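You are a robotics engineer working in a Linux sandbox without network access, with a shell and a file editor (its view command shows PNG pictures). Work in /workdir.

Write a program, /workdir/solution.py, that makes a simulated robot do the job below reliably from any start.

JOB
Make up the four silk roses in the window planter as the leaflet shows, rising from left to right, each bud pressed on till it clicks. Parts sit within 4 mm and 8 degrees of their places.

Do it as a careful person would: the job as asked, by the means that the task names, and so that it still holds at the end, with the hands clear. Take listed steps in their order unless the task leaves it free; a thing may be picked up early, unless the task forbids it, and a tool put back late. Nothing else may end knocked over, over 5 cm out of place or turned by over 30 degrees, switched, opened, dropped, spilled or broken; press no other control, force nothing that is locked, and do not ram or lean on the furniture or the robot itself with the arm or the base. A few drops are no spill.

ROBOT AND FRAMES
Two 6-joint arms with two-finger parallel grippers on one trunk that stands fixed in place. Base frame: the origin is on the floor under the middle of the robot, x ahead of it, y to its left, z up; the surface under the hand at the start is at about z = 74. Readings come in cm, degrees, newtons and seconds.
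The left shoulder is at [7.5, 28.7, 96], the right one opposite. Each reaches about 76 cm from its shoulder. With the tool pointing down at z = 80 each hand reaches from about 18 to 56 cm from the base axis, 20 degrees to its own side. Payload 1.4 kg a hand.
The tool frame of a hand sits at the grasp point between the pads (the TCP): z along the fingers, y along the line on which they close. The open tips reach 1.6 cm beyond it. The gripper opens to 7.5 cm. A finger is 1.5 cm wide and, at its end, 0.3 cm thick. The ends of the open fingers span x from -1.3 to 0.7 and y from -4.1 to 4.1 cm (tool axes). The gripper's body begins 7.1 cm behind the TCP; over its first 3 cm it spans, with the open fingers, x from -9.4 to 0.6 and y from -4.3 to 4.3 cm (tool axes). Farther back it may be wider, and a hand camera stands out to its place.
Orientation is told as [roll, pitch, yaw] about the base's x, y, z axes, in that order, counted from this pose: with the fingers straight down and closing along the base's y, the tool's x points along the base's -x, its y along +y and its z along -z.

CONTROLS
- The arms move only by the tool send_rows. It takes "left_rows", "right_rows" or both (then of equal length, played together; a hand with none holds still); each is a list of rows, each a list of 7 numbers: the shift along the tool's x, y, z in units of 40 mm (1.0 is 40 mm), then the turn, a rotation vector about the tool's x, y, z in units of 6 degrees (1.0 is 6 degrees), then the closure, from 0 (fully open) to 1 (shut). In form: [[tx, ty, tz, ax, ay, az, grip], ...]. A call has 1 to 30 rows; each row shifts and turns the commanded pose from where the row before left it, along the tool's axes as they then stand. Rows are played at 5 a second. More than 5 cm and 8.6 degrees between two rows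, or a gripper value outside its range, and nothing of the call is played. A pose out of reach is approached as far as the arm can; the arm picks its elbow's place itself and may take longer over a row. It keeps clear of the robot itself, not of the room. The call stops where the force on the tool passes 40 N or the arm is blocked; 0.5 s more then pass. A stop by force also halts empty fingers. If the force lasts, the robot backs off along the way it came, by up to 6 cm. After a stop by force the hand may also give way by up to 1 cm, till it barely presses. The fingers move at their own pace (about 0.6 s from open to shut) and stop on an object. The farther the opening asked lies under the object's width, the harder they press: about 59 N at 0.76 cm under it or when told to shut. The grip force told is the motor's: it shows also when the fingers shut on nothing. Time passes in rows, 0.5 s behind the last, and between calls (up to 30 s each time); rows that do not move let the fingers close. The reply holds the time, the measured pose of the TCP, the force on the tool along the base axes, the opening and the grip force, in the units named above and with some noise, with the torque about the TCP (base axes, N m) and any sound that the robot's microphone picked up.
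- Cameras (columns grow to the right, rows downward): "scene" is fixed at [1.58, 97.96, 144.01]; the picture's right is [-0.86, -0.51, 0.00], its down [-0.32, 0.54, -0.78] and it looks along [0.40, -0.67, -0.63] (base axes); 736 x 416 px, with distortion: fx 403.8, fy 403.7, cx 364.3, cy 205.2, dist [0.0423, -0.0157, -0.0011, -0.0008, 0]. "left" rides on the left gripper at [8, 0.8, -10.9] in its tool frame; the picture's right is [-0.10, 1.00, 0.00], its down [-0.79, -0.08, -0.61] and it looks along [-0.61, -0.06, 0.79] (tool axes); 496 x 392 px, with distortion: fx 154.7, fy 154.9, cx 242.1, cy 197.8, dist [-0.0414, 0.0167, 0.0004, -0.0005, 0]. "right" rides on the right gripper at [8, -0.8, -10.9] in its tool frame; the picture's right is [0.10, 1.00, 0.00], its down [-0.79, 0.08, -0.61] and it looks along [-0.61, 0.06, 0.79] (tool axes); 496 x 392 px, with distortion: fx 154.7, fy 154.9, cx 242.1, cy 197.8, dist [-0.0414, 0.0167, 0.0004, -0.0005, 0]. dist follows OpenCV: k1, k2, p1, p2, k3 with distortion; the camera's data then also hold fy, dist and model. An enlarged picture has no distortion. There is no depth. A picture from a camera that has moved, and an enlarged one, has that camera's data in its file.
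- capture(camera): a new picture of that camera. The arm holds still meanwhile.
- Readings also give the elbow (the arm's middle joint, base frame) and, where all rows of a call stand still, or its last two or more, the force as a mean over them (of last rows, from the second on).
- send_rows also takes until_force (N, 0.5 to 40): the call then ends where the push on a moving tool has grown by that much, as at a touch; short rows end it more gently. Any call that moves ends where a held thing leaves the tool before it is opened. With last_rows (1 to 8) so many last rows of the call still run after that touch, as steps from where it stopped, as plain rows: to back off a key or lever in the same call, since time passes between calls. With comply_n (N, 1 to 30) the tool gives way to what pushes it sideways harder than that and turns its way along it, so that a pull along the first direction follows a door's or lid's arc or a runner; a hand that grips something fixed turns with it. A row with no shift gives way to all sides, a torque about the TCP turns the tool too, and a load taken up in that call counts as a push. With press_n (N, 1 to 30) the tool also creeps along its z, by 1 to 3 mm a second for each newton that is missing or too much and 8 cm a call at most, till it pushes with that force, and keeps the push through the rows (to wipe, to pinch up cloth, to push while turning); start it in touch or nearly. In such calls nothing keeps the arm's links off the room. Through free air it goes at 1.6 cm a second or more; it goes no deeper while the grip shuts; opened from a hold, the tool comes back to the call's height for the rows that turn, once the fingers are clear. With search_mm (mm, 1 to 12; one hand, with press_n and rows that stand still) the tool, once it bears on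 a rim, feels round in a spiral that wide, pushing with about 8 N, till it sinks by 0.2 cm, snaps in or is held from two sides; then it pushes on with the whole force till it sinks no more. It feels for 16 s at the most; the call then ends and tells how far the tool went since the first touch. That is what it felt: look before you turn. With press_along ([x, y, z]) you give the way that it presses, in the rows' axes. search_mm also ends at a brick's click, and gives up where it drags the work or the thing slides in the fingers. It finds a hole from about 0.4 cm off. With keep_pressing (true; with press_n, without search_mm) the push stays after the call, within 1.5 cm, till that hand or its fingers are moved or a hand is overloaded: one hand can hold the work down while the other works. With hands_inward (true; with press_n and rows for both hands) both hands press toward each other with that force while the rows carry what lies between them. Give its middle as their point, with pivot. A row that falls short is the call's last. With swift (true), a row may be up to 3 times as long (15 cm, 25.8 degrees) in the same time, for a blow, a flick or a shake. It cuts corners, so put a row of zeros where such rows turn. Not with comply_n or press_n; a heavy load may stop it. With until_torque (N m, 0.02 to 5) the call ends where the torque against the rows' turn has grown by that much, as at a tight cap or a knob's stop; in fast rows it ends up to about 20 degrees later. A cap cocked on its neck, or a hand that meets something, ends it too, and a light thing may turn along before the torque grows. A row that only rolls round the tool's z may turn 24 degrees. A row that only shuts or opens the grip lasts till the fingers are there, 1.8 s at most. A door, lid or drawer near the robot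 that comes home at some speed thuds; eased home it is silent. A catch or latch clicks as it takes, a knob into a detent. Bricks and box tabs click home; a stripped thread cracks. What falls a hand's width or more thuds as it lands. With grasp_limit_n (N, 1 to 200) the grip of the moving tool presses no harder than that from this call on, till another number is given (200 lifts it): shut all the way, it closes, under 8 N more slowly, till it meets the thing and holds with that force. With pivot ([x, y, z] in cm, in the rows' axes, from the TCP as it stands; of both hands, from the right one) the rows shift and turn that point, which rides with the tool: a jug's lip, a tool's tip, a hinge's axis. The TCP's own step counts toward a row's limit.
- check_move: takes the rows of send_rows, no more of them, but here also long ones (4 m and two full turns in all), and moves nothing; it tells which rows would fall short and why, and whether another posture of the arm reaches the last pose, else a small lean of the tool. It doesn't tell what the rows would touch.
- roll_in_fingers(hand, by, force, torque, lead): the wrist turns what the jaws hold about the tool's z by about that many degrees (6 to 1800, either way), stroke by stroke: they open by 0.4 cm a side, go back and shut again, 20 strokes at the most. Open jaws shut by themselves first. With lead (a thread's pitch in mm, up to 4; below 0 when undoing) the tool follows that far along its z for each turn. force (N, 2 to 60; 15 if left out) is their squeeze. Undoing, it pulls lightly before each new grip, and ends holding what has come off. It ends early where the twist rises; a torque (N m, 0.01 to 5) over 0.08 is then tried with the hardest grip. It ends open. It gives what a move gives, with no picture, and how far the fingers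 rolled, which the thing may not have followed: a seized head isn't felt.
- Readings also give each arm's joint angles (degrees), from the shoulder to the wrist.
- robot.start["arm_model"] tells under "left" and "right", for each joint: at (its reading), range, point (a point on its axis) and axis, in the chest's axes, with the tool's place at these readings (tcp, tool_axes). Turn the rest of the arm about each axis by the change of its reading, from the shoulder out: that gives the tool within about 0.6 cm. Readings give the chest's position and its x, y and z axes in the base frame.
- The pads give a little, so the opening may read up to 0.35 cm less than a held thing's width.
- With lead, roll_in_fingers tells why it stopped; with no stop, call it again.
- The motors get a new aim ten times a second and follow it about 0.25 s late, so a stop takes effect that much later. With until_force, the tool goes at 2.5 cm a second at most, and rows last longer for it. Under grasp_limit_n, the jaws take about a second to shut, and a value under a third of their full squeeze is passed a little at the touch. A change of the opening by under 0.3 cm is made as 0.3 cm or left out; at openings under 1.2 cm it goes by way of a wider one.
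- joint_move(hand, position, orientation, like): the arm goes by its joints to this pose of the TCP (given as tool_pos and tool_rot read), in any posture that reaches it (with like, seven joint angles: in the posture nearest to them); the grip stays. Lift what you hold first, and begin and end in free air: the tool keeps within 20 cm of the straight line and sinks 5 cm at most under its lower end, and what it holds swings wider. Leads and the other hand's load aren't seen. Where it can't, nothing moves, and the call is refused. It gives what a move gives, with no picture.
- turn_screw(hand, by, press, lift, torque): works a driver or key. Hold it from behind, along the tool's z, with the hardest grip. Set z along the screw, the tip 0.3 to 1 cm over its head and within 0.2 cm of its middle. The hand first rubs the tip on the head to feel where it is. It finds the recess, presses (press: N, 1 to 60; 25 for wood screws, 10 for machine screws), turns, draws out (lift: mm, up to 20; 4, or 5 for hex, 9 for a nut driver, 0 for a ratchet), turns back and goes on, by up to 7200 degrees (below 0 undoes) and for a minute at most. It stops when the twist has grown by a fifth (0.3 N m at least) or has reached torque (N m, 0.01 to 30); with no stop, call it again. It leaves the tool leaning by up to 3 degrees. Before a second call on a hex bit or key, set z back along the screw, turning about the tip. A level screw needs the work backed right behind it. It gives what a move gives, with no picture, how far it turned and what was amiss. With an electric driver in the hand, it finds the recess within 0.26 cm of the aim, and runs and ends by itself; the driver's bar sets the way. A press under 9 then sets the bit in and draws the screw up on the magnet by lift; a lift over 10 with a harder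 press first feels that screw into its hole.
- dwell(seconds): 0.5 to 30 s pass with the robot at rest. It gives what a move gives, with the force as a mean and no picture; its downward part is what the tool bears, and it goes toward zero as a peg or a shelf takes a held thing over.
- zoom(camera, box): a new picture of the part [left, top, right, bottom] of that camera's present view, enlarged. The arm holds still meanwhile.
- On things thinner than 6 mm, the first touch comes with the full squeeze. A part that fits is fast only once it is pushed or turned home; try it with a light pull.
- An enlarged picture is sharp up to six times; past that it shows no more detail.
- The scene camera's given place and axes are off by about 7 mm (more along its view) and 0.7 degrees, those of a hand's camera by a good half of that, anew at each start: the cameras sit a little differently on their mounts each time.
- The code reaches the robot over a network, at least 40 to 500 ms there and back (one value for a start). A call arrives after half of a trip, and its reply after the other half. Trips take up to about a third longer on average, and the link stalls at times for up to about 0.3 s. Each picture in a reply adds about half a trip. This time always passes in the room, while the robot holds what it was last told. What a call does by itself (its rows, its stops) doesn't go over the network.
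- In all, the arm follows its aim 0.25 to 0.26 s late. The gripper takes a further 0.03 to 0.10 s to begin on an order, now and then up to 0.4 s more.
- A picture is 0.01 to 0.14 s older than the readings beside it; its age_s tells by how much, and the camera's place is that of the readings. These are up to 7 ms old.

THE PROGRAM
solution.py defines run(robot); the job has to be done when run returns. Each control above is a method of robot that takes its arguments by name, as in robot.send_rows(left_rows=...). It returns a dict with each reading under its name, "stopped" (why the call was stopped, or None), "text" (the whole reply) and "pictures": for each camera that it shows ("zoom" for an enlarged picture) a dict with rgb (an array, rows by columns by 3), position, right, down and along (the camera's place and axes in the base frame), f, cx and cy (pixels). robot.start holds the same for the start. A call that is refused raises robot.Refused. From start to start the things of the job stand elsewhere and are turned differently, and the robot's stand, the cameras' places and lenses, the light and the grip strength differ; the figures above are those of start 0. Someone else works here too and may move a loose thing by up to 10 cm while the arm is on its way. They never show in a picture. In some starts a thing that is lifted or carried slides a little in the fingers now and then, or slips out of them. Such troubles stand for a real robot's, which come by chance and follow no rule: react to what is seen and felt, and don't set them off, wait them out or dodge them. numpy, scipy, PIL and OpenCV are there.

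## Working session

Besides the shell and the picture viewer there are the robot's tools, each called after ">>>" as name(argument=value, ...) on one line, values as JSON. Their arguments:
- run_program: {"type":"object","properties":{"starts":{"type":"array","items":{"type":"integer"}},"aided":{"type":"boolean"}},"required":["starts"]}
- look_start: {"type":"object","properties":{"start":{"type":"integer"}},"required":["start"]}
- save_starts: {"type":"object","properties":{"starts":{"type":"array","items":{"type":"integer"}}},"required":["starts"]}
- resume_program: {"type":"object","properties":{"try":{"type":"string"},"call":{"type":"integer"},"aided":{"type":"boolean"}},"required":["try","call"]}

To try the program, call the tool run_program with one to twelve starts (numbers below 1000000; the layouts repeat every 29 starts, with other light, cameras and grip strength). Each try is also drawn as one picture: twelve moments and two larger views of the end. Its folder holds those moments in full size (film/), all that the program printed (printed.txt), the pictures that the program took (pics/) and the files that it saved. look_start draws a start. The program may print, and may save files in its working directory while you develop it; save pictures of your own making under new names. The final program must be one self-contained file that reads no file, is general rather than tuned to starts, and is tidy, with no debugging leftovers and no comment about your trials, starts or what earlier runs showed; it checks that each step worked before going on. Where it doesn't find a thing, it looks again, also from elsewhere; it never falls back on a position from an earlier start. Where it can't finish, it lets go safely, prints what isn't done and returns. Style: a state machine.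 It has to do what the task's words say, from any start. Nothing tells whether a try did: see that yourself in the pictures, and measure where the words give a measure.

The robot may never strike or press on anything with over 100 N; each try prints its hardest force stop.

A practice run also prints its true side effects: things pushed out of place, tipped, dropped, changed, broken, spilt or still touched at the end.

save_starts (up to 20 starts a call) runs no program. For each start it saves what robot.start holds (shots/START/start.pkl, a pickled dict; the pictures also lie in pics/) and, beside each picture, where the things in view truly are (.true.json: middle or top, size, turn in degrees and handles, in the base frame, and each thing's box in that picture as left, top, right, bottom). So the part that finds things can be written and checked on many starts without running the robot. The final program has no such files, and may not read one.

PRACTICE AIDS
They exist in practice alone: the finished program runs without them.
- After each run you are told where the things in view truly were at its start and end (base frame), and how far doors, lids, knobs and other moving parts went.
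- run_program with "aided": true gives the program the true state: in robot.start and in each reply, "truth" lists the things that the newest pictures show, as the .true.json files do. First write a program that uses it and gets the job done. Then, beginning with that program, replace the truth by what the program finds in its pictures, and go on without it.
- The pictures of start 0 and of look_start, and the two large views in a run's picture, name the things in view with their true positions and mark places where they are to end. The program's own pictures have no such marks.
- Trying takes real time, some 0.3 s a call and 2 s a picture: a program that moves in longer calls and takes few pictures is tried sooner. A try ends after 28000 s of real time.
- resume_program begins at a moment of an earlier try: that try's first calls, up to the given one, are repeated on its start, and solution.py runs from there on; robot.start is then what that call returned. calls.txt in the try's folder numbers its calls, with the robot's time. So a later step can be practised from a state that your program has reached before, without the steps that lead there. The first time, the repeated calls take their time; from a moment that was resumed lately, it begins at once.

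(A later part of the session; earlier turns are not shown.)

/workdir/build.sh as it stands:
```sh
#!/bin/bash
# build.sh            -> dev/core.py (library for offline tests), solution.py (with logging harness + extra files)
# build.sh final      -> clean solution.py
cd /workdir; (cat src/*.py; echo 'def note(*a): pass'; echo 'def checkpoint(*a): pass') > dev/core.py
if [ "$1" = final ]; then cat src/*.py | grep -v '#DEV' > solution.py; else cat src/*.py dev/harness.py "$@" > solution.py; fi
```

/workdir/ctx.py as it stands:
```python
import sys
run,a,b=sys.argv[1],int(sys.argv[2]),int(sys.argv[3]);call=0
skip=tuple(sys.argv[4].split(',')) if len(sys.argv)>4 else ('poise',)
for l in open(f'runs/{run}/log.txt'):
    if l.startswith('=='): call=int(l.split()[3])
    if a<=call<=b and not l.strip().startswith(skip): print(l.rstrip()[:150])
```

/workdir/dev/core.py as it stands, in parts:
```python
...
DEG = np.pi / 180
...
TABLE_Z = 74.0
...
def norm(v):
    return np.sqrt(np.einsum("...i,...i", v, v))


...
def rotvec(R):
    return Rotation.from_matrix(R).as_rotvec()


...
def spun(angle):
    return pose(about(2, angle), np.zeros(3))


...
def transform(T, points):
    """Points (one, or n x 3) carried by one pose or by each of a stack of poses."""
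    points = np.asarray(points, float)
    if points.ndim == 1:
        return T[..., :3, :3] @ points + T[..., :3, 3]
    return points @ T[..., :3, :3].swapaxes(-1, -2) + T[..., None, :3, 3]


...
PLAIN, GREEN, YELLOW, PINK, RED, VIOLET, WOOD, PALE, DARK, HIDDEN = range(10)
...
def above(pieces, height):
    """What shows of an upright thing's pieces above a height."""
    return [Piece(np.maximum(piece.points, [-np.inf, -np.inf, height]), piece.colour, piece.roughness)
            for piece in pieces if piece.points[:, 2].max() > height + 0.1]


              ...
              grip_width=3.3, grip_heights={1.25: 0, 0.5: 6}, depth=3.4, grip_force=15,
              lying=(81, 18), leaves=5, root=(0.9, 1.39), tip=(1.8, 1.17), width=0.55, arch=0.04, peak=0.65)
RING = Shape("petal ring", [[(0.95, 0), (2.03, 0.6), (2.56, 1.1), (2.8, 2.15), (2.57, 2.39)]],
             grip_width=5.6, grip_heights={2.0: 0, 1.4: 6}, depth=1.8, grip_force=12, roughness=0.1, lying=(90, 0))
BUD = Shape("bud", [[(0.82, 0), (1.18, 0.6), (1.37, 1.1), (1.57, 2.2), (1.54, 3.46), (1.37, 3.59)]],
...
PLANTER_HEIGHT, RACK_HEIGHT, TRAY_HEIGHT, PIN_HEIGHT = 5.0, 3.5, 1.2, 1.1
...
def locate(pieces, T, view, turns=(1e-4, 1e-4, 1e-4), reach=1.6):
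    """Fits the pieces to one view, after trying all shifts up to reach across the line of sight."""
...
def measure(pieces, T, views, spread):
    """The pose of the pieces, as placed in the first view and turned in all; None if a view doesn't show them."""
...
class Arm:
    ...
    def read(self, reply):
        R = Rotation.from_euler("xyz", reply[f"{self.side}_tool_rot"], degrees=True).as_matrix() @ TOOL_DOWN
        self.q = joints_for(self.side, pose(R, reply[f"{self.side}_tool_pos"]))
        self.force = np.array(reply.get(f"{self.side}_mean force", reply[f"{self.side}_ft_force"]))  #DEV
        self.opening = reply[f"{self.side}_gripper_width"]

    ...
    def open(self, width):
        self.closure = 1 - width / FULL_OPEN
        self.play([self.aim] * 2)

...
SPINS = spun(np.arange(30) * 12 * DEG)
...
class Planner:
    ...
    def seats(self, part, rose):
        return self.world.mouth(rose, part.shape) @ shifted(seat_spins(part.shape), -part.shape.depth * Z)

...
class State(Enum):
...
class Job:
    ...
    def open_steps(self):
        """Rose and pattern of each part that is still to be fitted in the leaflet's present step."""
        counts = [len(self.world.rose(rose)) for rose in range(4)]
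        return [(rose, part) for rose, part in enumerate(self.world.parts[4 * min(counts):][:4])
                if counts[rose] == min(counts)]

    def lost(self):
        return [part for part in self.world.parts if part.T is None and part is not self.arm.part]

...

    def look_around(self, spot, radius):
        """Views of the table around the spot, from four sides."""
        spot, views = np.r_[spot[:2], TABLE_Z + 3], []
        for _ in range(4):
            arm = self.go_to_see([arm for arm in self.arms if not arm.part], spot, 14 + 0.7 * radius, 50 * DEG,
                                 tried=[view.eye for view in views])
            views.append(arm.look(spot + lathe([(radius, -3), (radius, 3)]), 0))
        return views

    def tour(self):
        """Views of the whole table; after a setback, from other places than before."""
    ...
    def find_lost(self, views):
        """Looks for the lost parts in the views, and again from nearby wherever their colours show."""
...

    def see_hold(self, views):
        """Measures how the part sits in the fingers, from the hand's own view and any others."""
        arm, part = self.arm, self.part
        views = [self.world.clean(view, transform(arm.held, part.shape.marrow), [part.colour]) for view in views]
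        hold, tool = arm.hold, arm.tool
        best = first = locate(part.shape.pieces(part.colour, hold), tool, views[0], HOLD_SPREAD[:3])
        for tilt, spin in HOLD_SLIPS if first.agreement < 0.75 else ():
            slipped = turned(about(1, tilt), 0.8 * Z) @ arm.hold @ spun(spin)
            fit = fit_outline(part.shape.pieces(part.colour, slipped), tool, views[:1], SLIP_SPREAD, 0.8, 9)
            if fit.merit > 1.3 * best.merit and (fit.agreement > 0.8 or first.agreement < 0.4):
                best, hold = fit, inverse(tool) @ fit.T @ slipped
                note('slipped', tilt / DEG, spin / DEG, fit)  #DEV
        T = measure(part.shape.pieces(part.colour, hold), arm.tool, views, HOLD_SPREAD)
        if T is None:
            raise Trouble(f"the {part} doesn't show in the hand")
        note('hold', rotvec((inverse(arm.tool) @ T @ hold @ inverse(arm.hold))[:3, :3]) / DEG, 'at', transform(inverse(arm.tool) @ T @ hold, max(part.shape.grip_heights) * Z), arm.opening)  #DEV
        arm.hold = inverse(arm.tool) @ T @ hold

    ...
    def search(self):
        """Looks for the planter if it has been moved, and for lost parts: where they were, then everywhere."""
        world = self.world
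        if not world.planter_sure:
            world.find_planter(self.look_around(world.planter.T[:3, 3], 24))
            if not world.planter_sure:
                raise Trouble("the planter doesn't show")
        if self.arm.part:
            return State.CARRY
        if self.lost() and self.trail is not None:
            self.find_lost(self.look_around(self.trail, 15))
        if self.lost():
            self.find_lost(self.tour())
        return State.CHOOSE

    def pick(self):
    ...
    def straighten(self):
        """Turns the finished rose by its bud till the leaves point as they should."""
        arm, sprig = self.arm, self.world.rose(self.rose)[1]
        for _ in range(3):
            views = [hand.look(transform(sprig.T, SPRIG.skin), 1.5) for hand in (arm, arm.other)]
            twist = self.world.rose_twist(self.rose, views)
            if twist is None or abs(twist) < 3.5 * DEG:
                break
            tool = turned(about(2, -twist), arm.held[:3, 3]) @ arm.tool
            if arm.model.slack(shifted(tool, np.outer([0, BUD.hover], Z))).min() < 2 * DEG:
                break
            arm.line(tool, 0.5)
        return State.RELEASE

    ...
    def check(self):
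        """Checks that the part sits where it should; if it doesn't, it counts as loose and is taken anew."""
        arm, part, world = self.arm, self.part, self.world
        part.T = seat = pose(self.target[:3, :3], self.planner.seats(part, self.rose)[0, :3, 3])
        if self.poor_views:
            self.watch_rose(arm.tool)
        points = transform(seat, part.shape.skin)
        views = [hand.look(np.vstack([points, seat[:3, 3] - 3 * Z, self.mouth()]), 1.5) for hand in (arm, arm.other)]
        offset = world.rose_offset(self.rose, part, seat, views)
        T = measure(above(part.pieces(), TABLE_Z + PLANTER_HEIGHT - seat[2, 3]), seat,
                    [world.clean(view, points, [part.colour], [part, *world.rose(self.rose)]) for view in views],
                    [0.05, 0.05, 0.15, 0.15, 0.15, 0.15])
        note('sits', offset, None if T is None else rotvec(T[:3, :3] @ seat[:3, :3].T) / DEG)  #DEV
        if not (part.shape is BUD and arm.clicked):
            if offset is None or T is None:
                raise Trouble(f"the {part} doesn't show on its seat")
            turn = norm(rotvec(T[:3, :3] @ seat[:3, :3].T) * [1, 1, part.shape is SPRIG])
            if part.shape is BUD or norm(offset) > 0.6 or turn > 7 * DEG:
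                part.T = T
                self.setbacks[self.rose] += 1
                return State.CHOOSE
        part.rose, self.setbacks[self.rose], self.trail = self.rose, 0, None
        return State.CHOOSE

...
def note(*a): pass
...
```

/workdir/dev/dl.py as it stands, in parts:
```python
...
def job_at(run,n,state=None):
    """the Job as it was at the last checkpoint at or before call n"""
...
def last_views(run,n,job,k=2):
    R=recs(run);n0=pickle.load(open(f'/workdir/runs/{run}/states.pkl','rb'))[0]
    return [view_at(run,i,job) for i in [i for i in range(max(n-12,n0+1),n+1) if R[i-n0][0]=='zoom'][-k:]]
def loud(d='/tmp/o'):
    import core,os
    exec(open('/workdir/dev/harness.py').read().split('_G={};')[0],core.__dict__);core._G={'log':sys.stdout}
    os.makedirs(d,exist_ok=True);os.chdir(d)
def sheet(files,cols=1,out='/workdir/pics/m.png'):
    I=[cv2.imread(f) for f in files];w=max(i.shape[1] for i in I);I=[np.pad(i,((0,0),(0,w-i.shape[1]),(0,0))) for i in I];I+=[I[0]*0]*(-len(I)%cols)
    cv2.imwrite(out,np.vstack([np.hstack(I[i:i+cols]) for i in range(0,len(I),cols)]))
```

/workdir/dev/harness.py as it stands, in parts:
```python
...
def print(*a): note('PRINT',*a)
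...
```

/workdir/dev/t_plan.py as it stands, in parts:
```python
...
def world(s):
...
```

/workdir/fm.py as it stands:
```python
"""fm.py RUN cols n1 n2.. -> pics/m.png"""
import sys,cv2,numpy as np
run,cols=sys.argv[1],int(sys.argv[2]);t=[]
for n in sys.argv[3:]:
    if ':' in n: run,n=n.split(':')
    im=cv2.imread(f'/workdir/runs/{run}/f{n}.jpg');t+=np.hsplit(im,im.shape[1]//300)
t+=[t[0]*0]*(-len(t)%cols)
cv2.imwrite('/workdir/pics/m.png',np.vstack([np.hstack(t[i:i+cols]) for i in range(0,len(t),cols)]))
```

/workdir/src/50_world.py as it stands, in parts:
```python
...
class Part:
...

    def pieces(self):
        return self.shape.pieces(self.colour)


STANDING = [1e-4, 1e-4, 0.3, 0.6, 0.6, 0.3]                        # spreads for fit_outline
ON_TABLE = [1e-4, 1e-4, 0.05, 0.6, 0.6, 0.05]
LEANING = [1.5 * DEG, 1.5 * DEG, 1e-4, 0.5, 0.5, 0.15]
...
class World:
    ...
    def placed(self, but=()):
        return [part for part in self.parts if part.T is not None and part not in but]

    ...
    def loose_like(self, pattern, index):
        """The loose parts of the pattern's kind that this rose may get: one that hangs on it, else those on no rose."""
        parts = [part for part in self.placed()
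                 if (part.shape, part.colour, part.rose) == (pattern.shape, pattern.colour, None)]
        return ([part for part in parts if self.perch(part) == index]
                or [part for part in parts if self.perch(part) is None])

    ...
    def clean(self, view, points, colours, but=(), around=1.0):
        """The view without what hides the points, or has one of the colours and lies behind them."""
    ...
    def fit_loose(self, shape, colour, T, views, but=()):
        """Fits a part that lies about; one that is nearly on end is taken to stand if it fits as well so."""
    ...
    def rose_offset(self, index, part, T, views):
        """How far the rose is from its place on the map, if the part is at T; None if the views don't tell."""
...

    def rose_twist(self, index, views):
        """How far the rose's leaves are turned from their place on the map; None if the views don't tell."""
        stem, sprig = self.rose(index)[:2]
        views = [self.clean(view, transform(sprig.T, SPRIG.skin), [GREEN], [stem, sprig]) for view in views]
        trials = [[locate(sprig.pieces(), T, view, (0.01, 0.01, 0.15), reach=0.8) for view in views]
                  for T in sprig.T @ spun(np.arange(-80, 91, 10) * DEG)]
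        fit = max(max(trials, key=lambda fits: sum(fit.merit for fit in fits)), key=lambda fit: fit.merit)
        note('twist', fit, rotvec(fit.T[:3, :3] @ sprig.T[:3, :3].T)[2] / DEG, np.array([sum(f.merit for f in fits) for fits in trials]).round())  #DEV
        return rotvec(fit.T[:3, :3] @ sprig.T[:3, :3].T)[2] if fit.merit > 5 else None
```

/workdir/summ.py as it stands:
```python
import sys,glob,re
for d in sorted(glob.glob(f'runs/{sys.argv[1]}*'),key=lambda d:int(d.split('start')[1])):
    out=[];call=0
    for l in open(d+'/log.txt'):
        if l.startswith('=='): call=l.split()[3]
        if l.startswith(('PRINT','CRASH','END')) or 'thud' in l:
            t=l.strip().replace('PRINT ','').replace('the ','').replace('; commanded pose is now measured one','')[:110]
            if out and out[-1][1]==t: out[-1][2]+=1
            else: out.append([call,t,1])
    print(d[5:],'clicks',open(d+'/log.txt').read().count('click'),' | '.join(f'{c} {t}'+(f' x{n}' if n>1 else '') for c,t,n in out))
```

```bash
cd /workdir && python - <<'E'
import sys;sys.path.insert(0,'dev');from ed import *
sub(25,"lying=(81, 18)","lying=(89, 18)")
sub(25,", roughness=0.1, lying=(90, 0))",", roughness=0.1)")
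s=open('src/50_world.py').read();i=s.index("    def rose_twist(")
open('src/50_world.py','w').write(s[:i]+'''    def twist(self, index, part, views):
        """How far a leafy part on this rose is turned from its place on the map; zero if the views don't tell."""
        skin, half = transform(part.T, part.shape.skin), np.pi / part.shape.leaves
        views = [self.clean(view, skin, [GREEN], [part, self.rose(index)[0]]) for view in views]
        trials = [[locate(part.pieces(), T, view, (0.01, 0.01, 0.15), reach=0.8) for view in views]
                  for T in part.T @ spun(np.arange(-half, half, 10 * DEG))]
        fit = max(max(trials, key=lambda fits: sum(fit.merit for fit in fits)), key=lambda fit: fit.merit)
        note('twist', fit, rotvec(fit.T[:3, :3] @ part.T[:3, :3].T)[2] / DEG, np.array([sum(f.merit for f in fits) for fits in trials]).round())  #DEV
        return rotvec(fit.T[:3, :3] @ part.T[:3, :3].T)[2] if fit.merit > 5 else 0.0


''')
sub(80,'''            twist = self.world.rose_twist(self.rose, views)
            if twist is None or abs(twist) < 3.5 * DEG:''','''            twist = self.world.twist(self.rose, sprig, views)
            if abs(twist) < 3.5 * DEG:''')
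sub(80,'''        offset = world.rose_offset(self.rose, part, seat, views)
        T = measure(above(part.pieces(), TABLE_Z + PLANTER_HEIGHT - seat[2, 3]), seat,''','''        if self.poor_views and part.shape.leaves:
            part.T = seat @ spun(world.twist(self.rose, part, views))
        offset = world.rose_offset(self.rose, part, part.T, views)
        T = measure(above(part.pieces(), TABLE_Z + PLANTER_HEIGHT - seat[2, 3]), part.T,''')
sub(50,'''    def pieces(self):
        return self.shape.pieces(self.colour)
''','''    def pieces(self):
        return self.shape.pieces(self.colour)

    def like(self, other):
        return (self.shape, self.colour) == (other.shape, other.colour)
''')
sub(50,'''        parts = [part for part in self.placed()
                 if (part.shape, part.colour, part.rose) == (pattern.shape, pattern.colour, None)]''','''        parts = [part for part in self.placed() if part.like(pattern) and part.rose is None]''')
sub(80,'''    def look_around(self, spot, radius):
        """Views of the table around the spot, from four sides."""
        spot, views = np.r_[spot[:2], TABLE_Z + 3], []''','''    def look_around(self, spot, radius, level=TABLE_Z + 3):
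        """Views of what lies around the spot at this level, from four sides."""
        spot, views = np.r_[spot[:2], level], []''')
sub(80,'''    def see_hold(self, views):''','''    def find_on_roses(self):
        """Looks whether lost parts of the present step sit on the roses."""
        for rose, pattern in self.open_steps():
            if part := next((part for part in self.lost() if part.like(pattern)), None):
                seat = self.planner.seats(part, rose)[0]
                middle = transform(seat, part.shape.middle)
                views = self.look_around(middle, 6, middle[2])
                fit = max((self.world.fit_loose(part.shape, part.colour, T, views) for T in seat @ SPINS[:15]),
                          key=lambda fit: fit.merit)
                note('on rose', rose, fit, (fit.T - seat)[:3, 3])  #DEV
                if fit.agreement > 0.55 and norm((fit.T - seat)[:3, 3]) < 1:
                    part.T = fit.T

    def see_hold(self, views):''')
sub(80,'''            self.find_lost(self.tour())
        return State.CHOOSE''','''            self.find_lost(self.tour())
        self.find_on_roses()
        return State.CHOOSE''')
E
./build.sh; python summ.py 017 | grep -E "start(43|38) "; grep -E "^(==|PRINT)" runs/017_start22/log.txt | sed -n '/call 454/,/call 700/p' | head -20; cd dev; cat t_one.py; python t_one.py 017_start22:441
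```

```text
017_start38 clicks 0 431 aim: calyx doesn't show in hand x2 | 460 thread: calyx is caught 1.8 cm above its seat | 474 set_down: calyx has not stayed as it was set down | 511 carry: there is no place to look from x3 | 701 pick: yellow bud is no longer where it was | 883 set_down: violet bud has not stayed as it was set down | 918 carry: there is no place to look from x3 | 935 set_down: violet bud has not stayed as it was set down | 969 carry: there is no place to look from x3 | 1047 All four roses are made up. | 1047 END done 20 t 2232.90 cpu 261.43
017_start43 clicks 0 142 check: middle stem doesn't show on its seat | 246 check: leaf sprig doesn't show on its seat x4 | 421 pick: leaf sprig is no longer where it was | 548 choose: no leaf sprig is to be seen x2 | 775 pick: calyx is no longer where it was | 1022 pick: pink bud is no longer where it was | 1073 carry: planter is no longer where it was | 1178 All four roses are made up. | 1178 END done 20 t 2228.30 cpu 181.84
== RECOVER call 454 t 860 cpu 84 done 9
== SEARCH call 458 t 862 cpu 84 done 9
== CHOOSE call 541 t 998 cpu 92 done 9
== PICK call 541 t 998 cpu 93 done 9
== CARRY call 552 t 1020 cpu 94 done 9
== AIM call 556 t 1031 cpu 95 done 9
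== THREAD call 559 t 1034 cpu 95 done 9
== RELEASE call 563 t 1041 cpu 95 done 9
== CHECK call 566 t 1046 cpu 95 done 9
== CHOOSE call 568 t 1046 cpu 95 done 10
== PICK call 568 t 1046 cpu 98 done 10
== CARRY call 579 t 1066 cpu 99 done 10
== SET_DOWN call 580 t 1075 cpu 101 done 10
== CHOOSE call 587 t 1086 cpu 102 done 10
== PICK call 587 t 1086 cpu 102 done 10
== CARRY call 597 t 1099 cpu 103 done 10
== AIM call 601 t 1114 cpu 103 done 10
== THREAD call 604 t 1118 cpu 104 done 10
== RELEASE call 608 t 1125 cpu 104 done 10
== CHECK call 611 t 1129 cpu 104 done 10
from dl import *
import os
os.system('rm -f /tmp/o/*');loud()
for a in sys.argv[1:]:
    run,n2=a.split(':');n2=int(n2)
    L=open(f'/workdir/runs/{run}/log.txt').read().split('\n');S=[(l.split()[1],int(l.split()[3])) for l in L if l.startswith('==')]
    (s,n),(s2,_)=next((p,q) for p,q in zip(S,S[1:]) if q[1]==n2 and p[0] in('AIM','CHECK'))
    j=job_at(run,n2,s2) if s=='AIM' else job_at(run,n,s);V=last_views(run,n2,j);w=j.world;part=j.part
    T=pose(j.target[:3,:3],j.planner.seats(part,j.rose)[0,:3,3]) if s=='CHECK' else V[0].tool@j.arm.hold
    print(a,s,part);print(w.rose_offset(j.rose,part,T,V))
sheet(sorted(glob.glob('/tmp/o/f*.jpg'),key=lambda f:int(f[8:-4]))[:24],6)Traceback (most recent call last):
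  File "/workdir/dev/t_one.py", line 7, in <module>
    (s,n),(s2,_)=next((p,q) for p,q in zip(S,S[1:]) if q[1]==n2 and p[0] in('AIM','CHECK'))
                 ~~~~^^^^^^^^^^^^^^^^^^^^^^^^^^^^^^^^^^^^^^^^^^^^^^^^^^^^^^^^^^^^^^^^^^^^^^
StopIteration
```

```bash
cd /workdir && python ctx.py 017_start43 236 275 poise,planter,viewpoint | cut -c1-170; cd dev; cat > t_chk.py <<'E'
from dl import *
import os
os.system('rm -f /tmp/o/*');loud()
for a in sys.argv[1:]:
    run,n=a.split(':');n=int(n)
    L=open(f'/workdir/runs/{run}/log.txt').read().split('\n');S=[(l.split()[1],int(l.split()[3])) for l in L if l.startswith('==')]
    n2=S[S.index(('CHECK',n))+1][1];j=job_at(run,n,'CHECK');V=last_views(run,n2,j)
    j.watch_rose=lambda t:0;j.arm.look=lambda *a:V[0];j.arm.other.look=lambda *a:V[1]
    try: print(a,j.check(),j.part.rose)
    except Trouble as t: print(a,t)
sheet(sorted(glob.glob('/tmp/o/f*.jpg'),key=lambda f:int(f[8:-4]))[:8],4)
E
python t_chk.py 017_start22:441
```

```text
== THREAD call 237 t 442 cpu 62 done 4
thread -0.70 [0.12 0.08 0.18] [ 0.2 -0.2  1.7]
thread -1.30 [0.11 0.06 0.13] [-0.9  0.8  1.4]
thread -2.20 [0.09 0.06 0.03] [0.2 0.7 1.7]
thread -4.20 [0.11 0.09 0.12] [-2.3 -1.   1.2]
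thread -6.20 [0.09 0.12 0.07] [ 0.5 -0.6  0.7]
thread -7.70 [0.14 0.17 0.16] [-0.2 -0.6  0.8]
== RELEASE call 243 t 454 cpu 62 done 4
== CHECK call 246 t 459 cpu 62 done 4
 pair <0.27 3.2/11.6 d0.15 #126> <0.89 3.9/3.9 d0.15 #127> [ 0.3  -0.79  0.14] [0.02 0.15 0.1 ] sight [ 13.17   3.22 -14.33]
 see <0.25 4.6/17.7 d0.15 #128> [ 0.5  -0.81  0.27]
sits None None
PRINT check: the leaf sprig doesn't show on its seat
== RECOVER call 248 t 459 cpu 62 done 4
== CHECK call 250 t 461 cpu 62 done 4
 pair <0.26 3.0/11.1 d0.15 #129> <0.89 3.9/3.9 d0.15 #130> [ 0.45 -0.81  0.24] [0.01 0.1  0.06] sight [ 13.1    3.24 -14.31]
 see <0.25 4.7/18.0 d0.15 #131> [ 0.44 -0.83  0.23]
sits None None
PRINT check: the leaf sprig doesn't show on its seat
== RECOVER call 253 t 462 cpu 62 done 4
== CHECK call 255 t 464 cpu 62 done 4
 pair <0.26 3.0/11.3 d0.15 #132> <0.88 3.8/3.8 d0.15 #133> [ 0.45 -0.8   0.25] [-0.    0.1   0.06] sight [ 13.1    3.23 -14.31]
 see <0.26 4.7/17.7 d0.15 #134> [ 0.49 -0.82  0.26]
sits None None
PRINT check: the leaf sprig doesn't show on its seat
== RECOVER call 258 t 466 cpu 63 done 4
== CHECK call 260 t 468 cpu 63 done 4
 pair <0.24 2.8/11.1 d0.15 #135> <0.88 3.8/3.8 d0.15 #136> [ 0.46 -0.8   0.25] [0.01 0.1  0.06] sight [ 13.1    3.23 -14.32]
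 see <0.27 4.9/17.9 d0.15 #137> [ 0.5  -0.82  0.27]
sits None None
PRINT check: the leaf sprig doesn't show on its seat
== RECOVER call 263 t 471 cpu 63 done 4
== SEARCH call 267 t 473 cpu 63 done 4
best leaf sprig <0.27 1.1/15.4 5.1/12.9 2.9/13.3 5.0/10.4 d0.04 #140> [45.48 41.2  82.39] -0.04
closer 1 [45.85 40.5  81.  ]
best leaf sprig <0.24 0.4/7.4 5.5/11.5 4.2/17.8 1.8/17.9 3.8/10.0 d0.04 #141> [45.82 40.92 82.92] 0.08
best leaf sprig <0.41 4.4/8.9 1.2/4.5 2.5/8.7 0.0/0.0 4.3/7.6 d0.08 #142> [46.42 41.36 82.49] -0.58
closer 1 [46.9  40.15 81.  ]
best leaf sprig <0.29 4.2/20.7 6.4/14.7 4.6/9.0 2.4/17.2 0.0/0.0 d0.03 #143> [45.97 41.43 82.8 ] -0.04
twist <0.89 9.2/9.8 d0.13 #1> 29.94 [12. 12.  4.  1.  5. 12. 12. 12.]
 pair <0.91 8.8/9.2 d0.13 #2> <0.94 13.9/14.2 d0.12 #3> [0.03 0.09 0.11] [-0.01  0.14  0.13] sight [ 13.58   3.31 -11.71]
 pair <0.90 8.5/8.9 d0.14 #4> <0.93 18.7/19.5 d0.14 #5> [0.03 0.04 0.16] [-0.01  0.05  0.16] sight [ 13.08  26.01 -14.21]
 offset [-0.02  0.06 -0.01] res 0.00
 see <0.82 9.5/11.0 d0.13 #6> [0.03 0.09 0.11]
 see <0.82 9.0/10.4 d0.14 #7> [ 0.02 -0.02  0.03]
 measure <0.83 9.5/11.2 9.1/10.5 d0.04 #8>
sits [-0.02  0.06 -0.01] [-0.12  0.03 29.94]
017_start22:441 State.CHOOSE 1
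```

```bash
cd /workdir && python ctx.py 017_start43 218 236 poise,planter,viewpoint | cut -c1-150; python ctx.py 017_start43 548 720 poise,planter,viewpoint,closer,best | grep -E "found|choose|PRINT|sits"| cut -c1-150; cd dev; python t_chk.py 017_start43:250 | tail -9; cd ..; python fm.py 017_start43 4 120 122 124 126 128 141
```

```text
== CARRY call 228 t 417 cpu 61 done 4
carry True [47.78 41.07 81.36] [-0. -0.  1.] [ 15.44  19.35 118.31   3.5    0.4   -3.2 ]
== AIM call 232 t 432 cpu 62 done 4
 see <0.81 8.3/9.8 d0.14 #119> [ 0.01 -0.    0.02]
 see <0.89 15.1/16.5 d0.15 #120> [-0.18  0.07  0.17]
 measure <0.87 8.5/10.0 15.0/16.4 d0.03 #121>
hold [ 0.61 -0.18 -0.08] at [-0.33 -0.04  0.75] 1.00
 pair <0.81 8.4/9.9 d0.14 #122> <0.92 8.4/8.6 d0.15 #123> [-0.  0.  0.] [ 0.01 -0.    0.03] sight [ 13.05   3.23 -14.03]
 pair <0.89 15.0/16.4 d0.15 #124> <0.96 13.1/13.1 d0.15 #125> [-0.18  0.08  0.17] [-0.42  0.19  0.34] sight [  4.86  30.26 -13.78]
 offset [-0.27 -0.07  0.28] res 0.02
aim off [-0.34 -0.03  0.13] 0.71
PRINT choose: no leaf sprig is to be seen
PRINT choose: no leaf sprig is to be seen
found leaf sprig [47.64 40.93 83.41] 0.00 <0.74 8.8/10.2 8.6/10.8 9.9/10.2 4.8/7.3 1.4/6.3 d0.03 #223>
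choose leaf sprig [47.64 40.93 83.41] tilt 0.00 left 0.31
sits [-0.07 -0.03  0.07] [ 0.15 -0.58  0.21]
choose calyx [23.82 25.03 76.14] tilt 0.00 left 1.02
twist <0.93 24.0/25.3 d0.15 #1> -26.87 [ 1.  1.  1.  2. 19. 32. 31. 31.  5.  2.  1.  1.  1.  1.  1.  1.  1.  2.]
 pair <0.95 11.9/12.1 d0.13 #2> <0.90 4.7/4.7 d0.15 #3> [-0.12  0.04 -0.01] [-0.    0.1   0.06] sight [ 13.1    3.24 -14.31]
 pair <0.96 22.1/22.5 d0.15 #4> <0.82 8.1/9.3 d0.15 #5> [0.03 0.1  0.19] [ 0.06 -0.02 -0.  ] sight [ -0.5   33.7  -14.35]
 offset [ 0.04  0.04 -0.11] res 0.08
 see <0.92 15.9/16.8 d0.14 #6> [-0.1   0.05 -0.04]
 see <0.93 24.0/25.4 d0.15 #7> [0.13 0.1  0.2 ]
 measure <0.94 15.8/16.6 23.9/25.4 d0.03 #8>
sits [ 0.04  0.04 -0.11] [  0.01  -0.45 -26.69]
017_start43:250 State.CHOOSE None
```

View /workdir/pics/m.png

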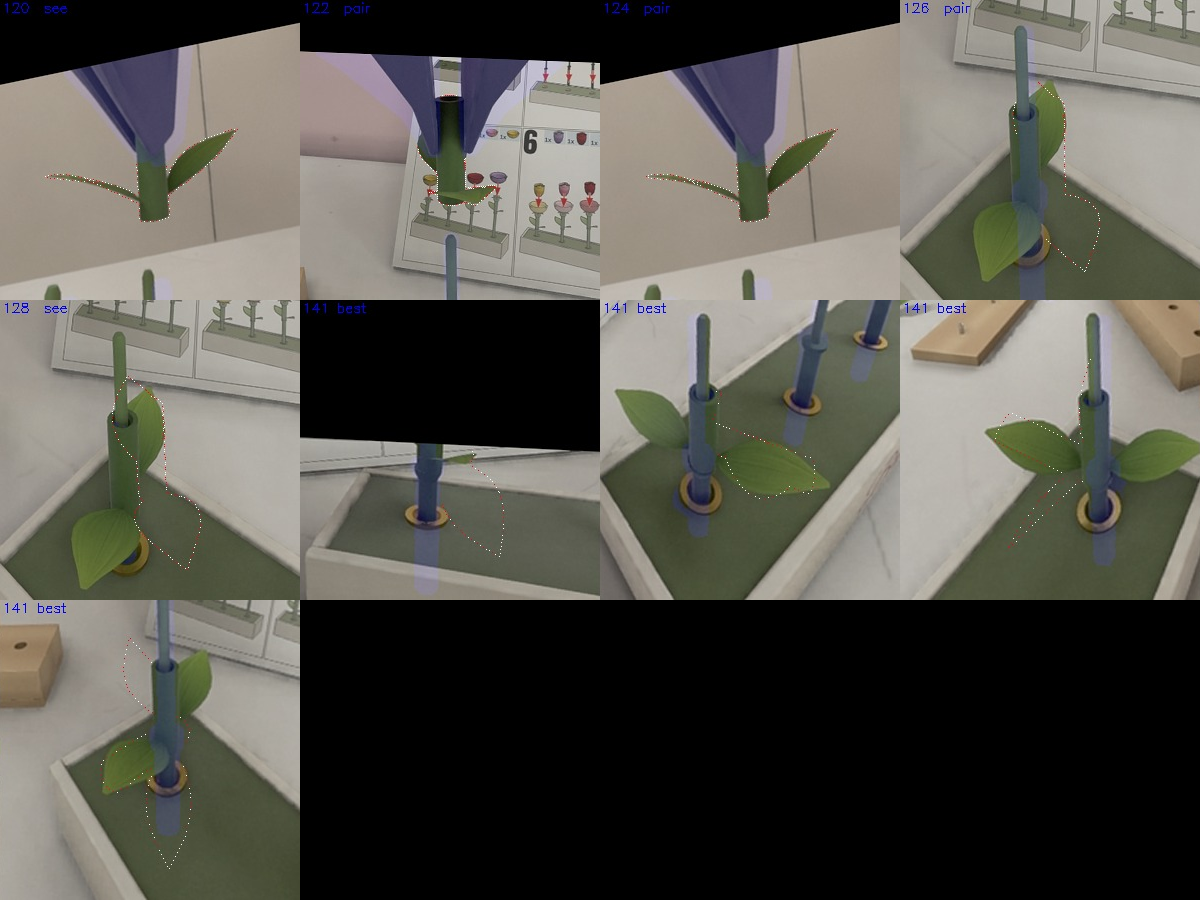

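```bash
cd /workdir && ./build.sh && cd dev && timeout 500 python t_smoke.py 016_start2 2>&1 | tail -4
```

```text
RECOVER 297 State.CHECK
    planter there <0.00 0.0>
    planter there <0.00 0.0>
RECOVER 448 State.CHOOSE
```

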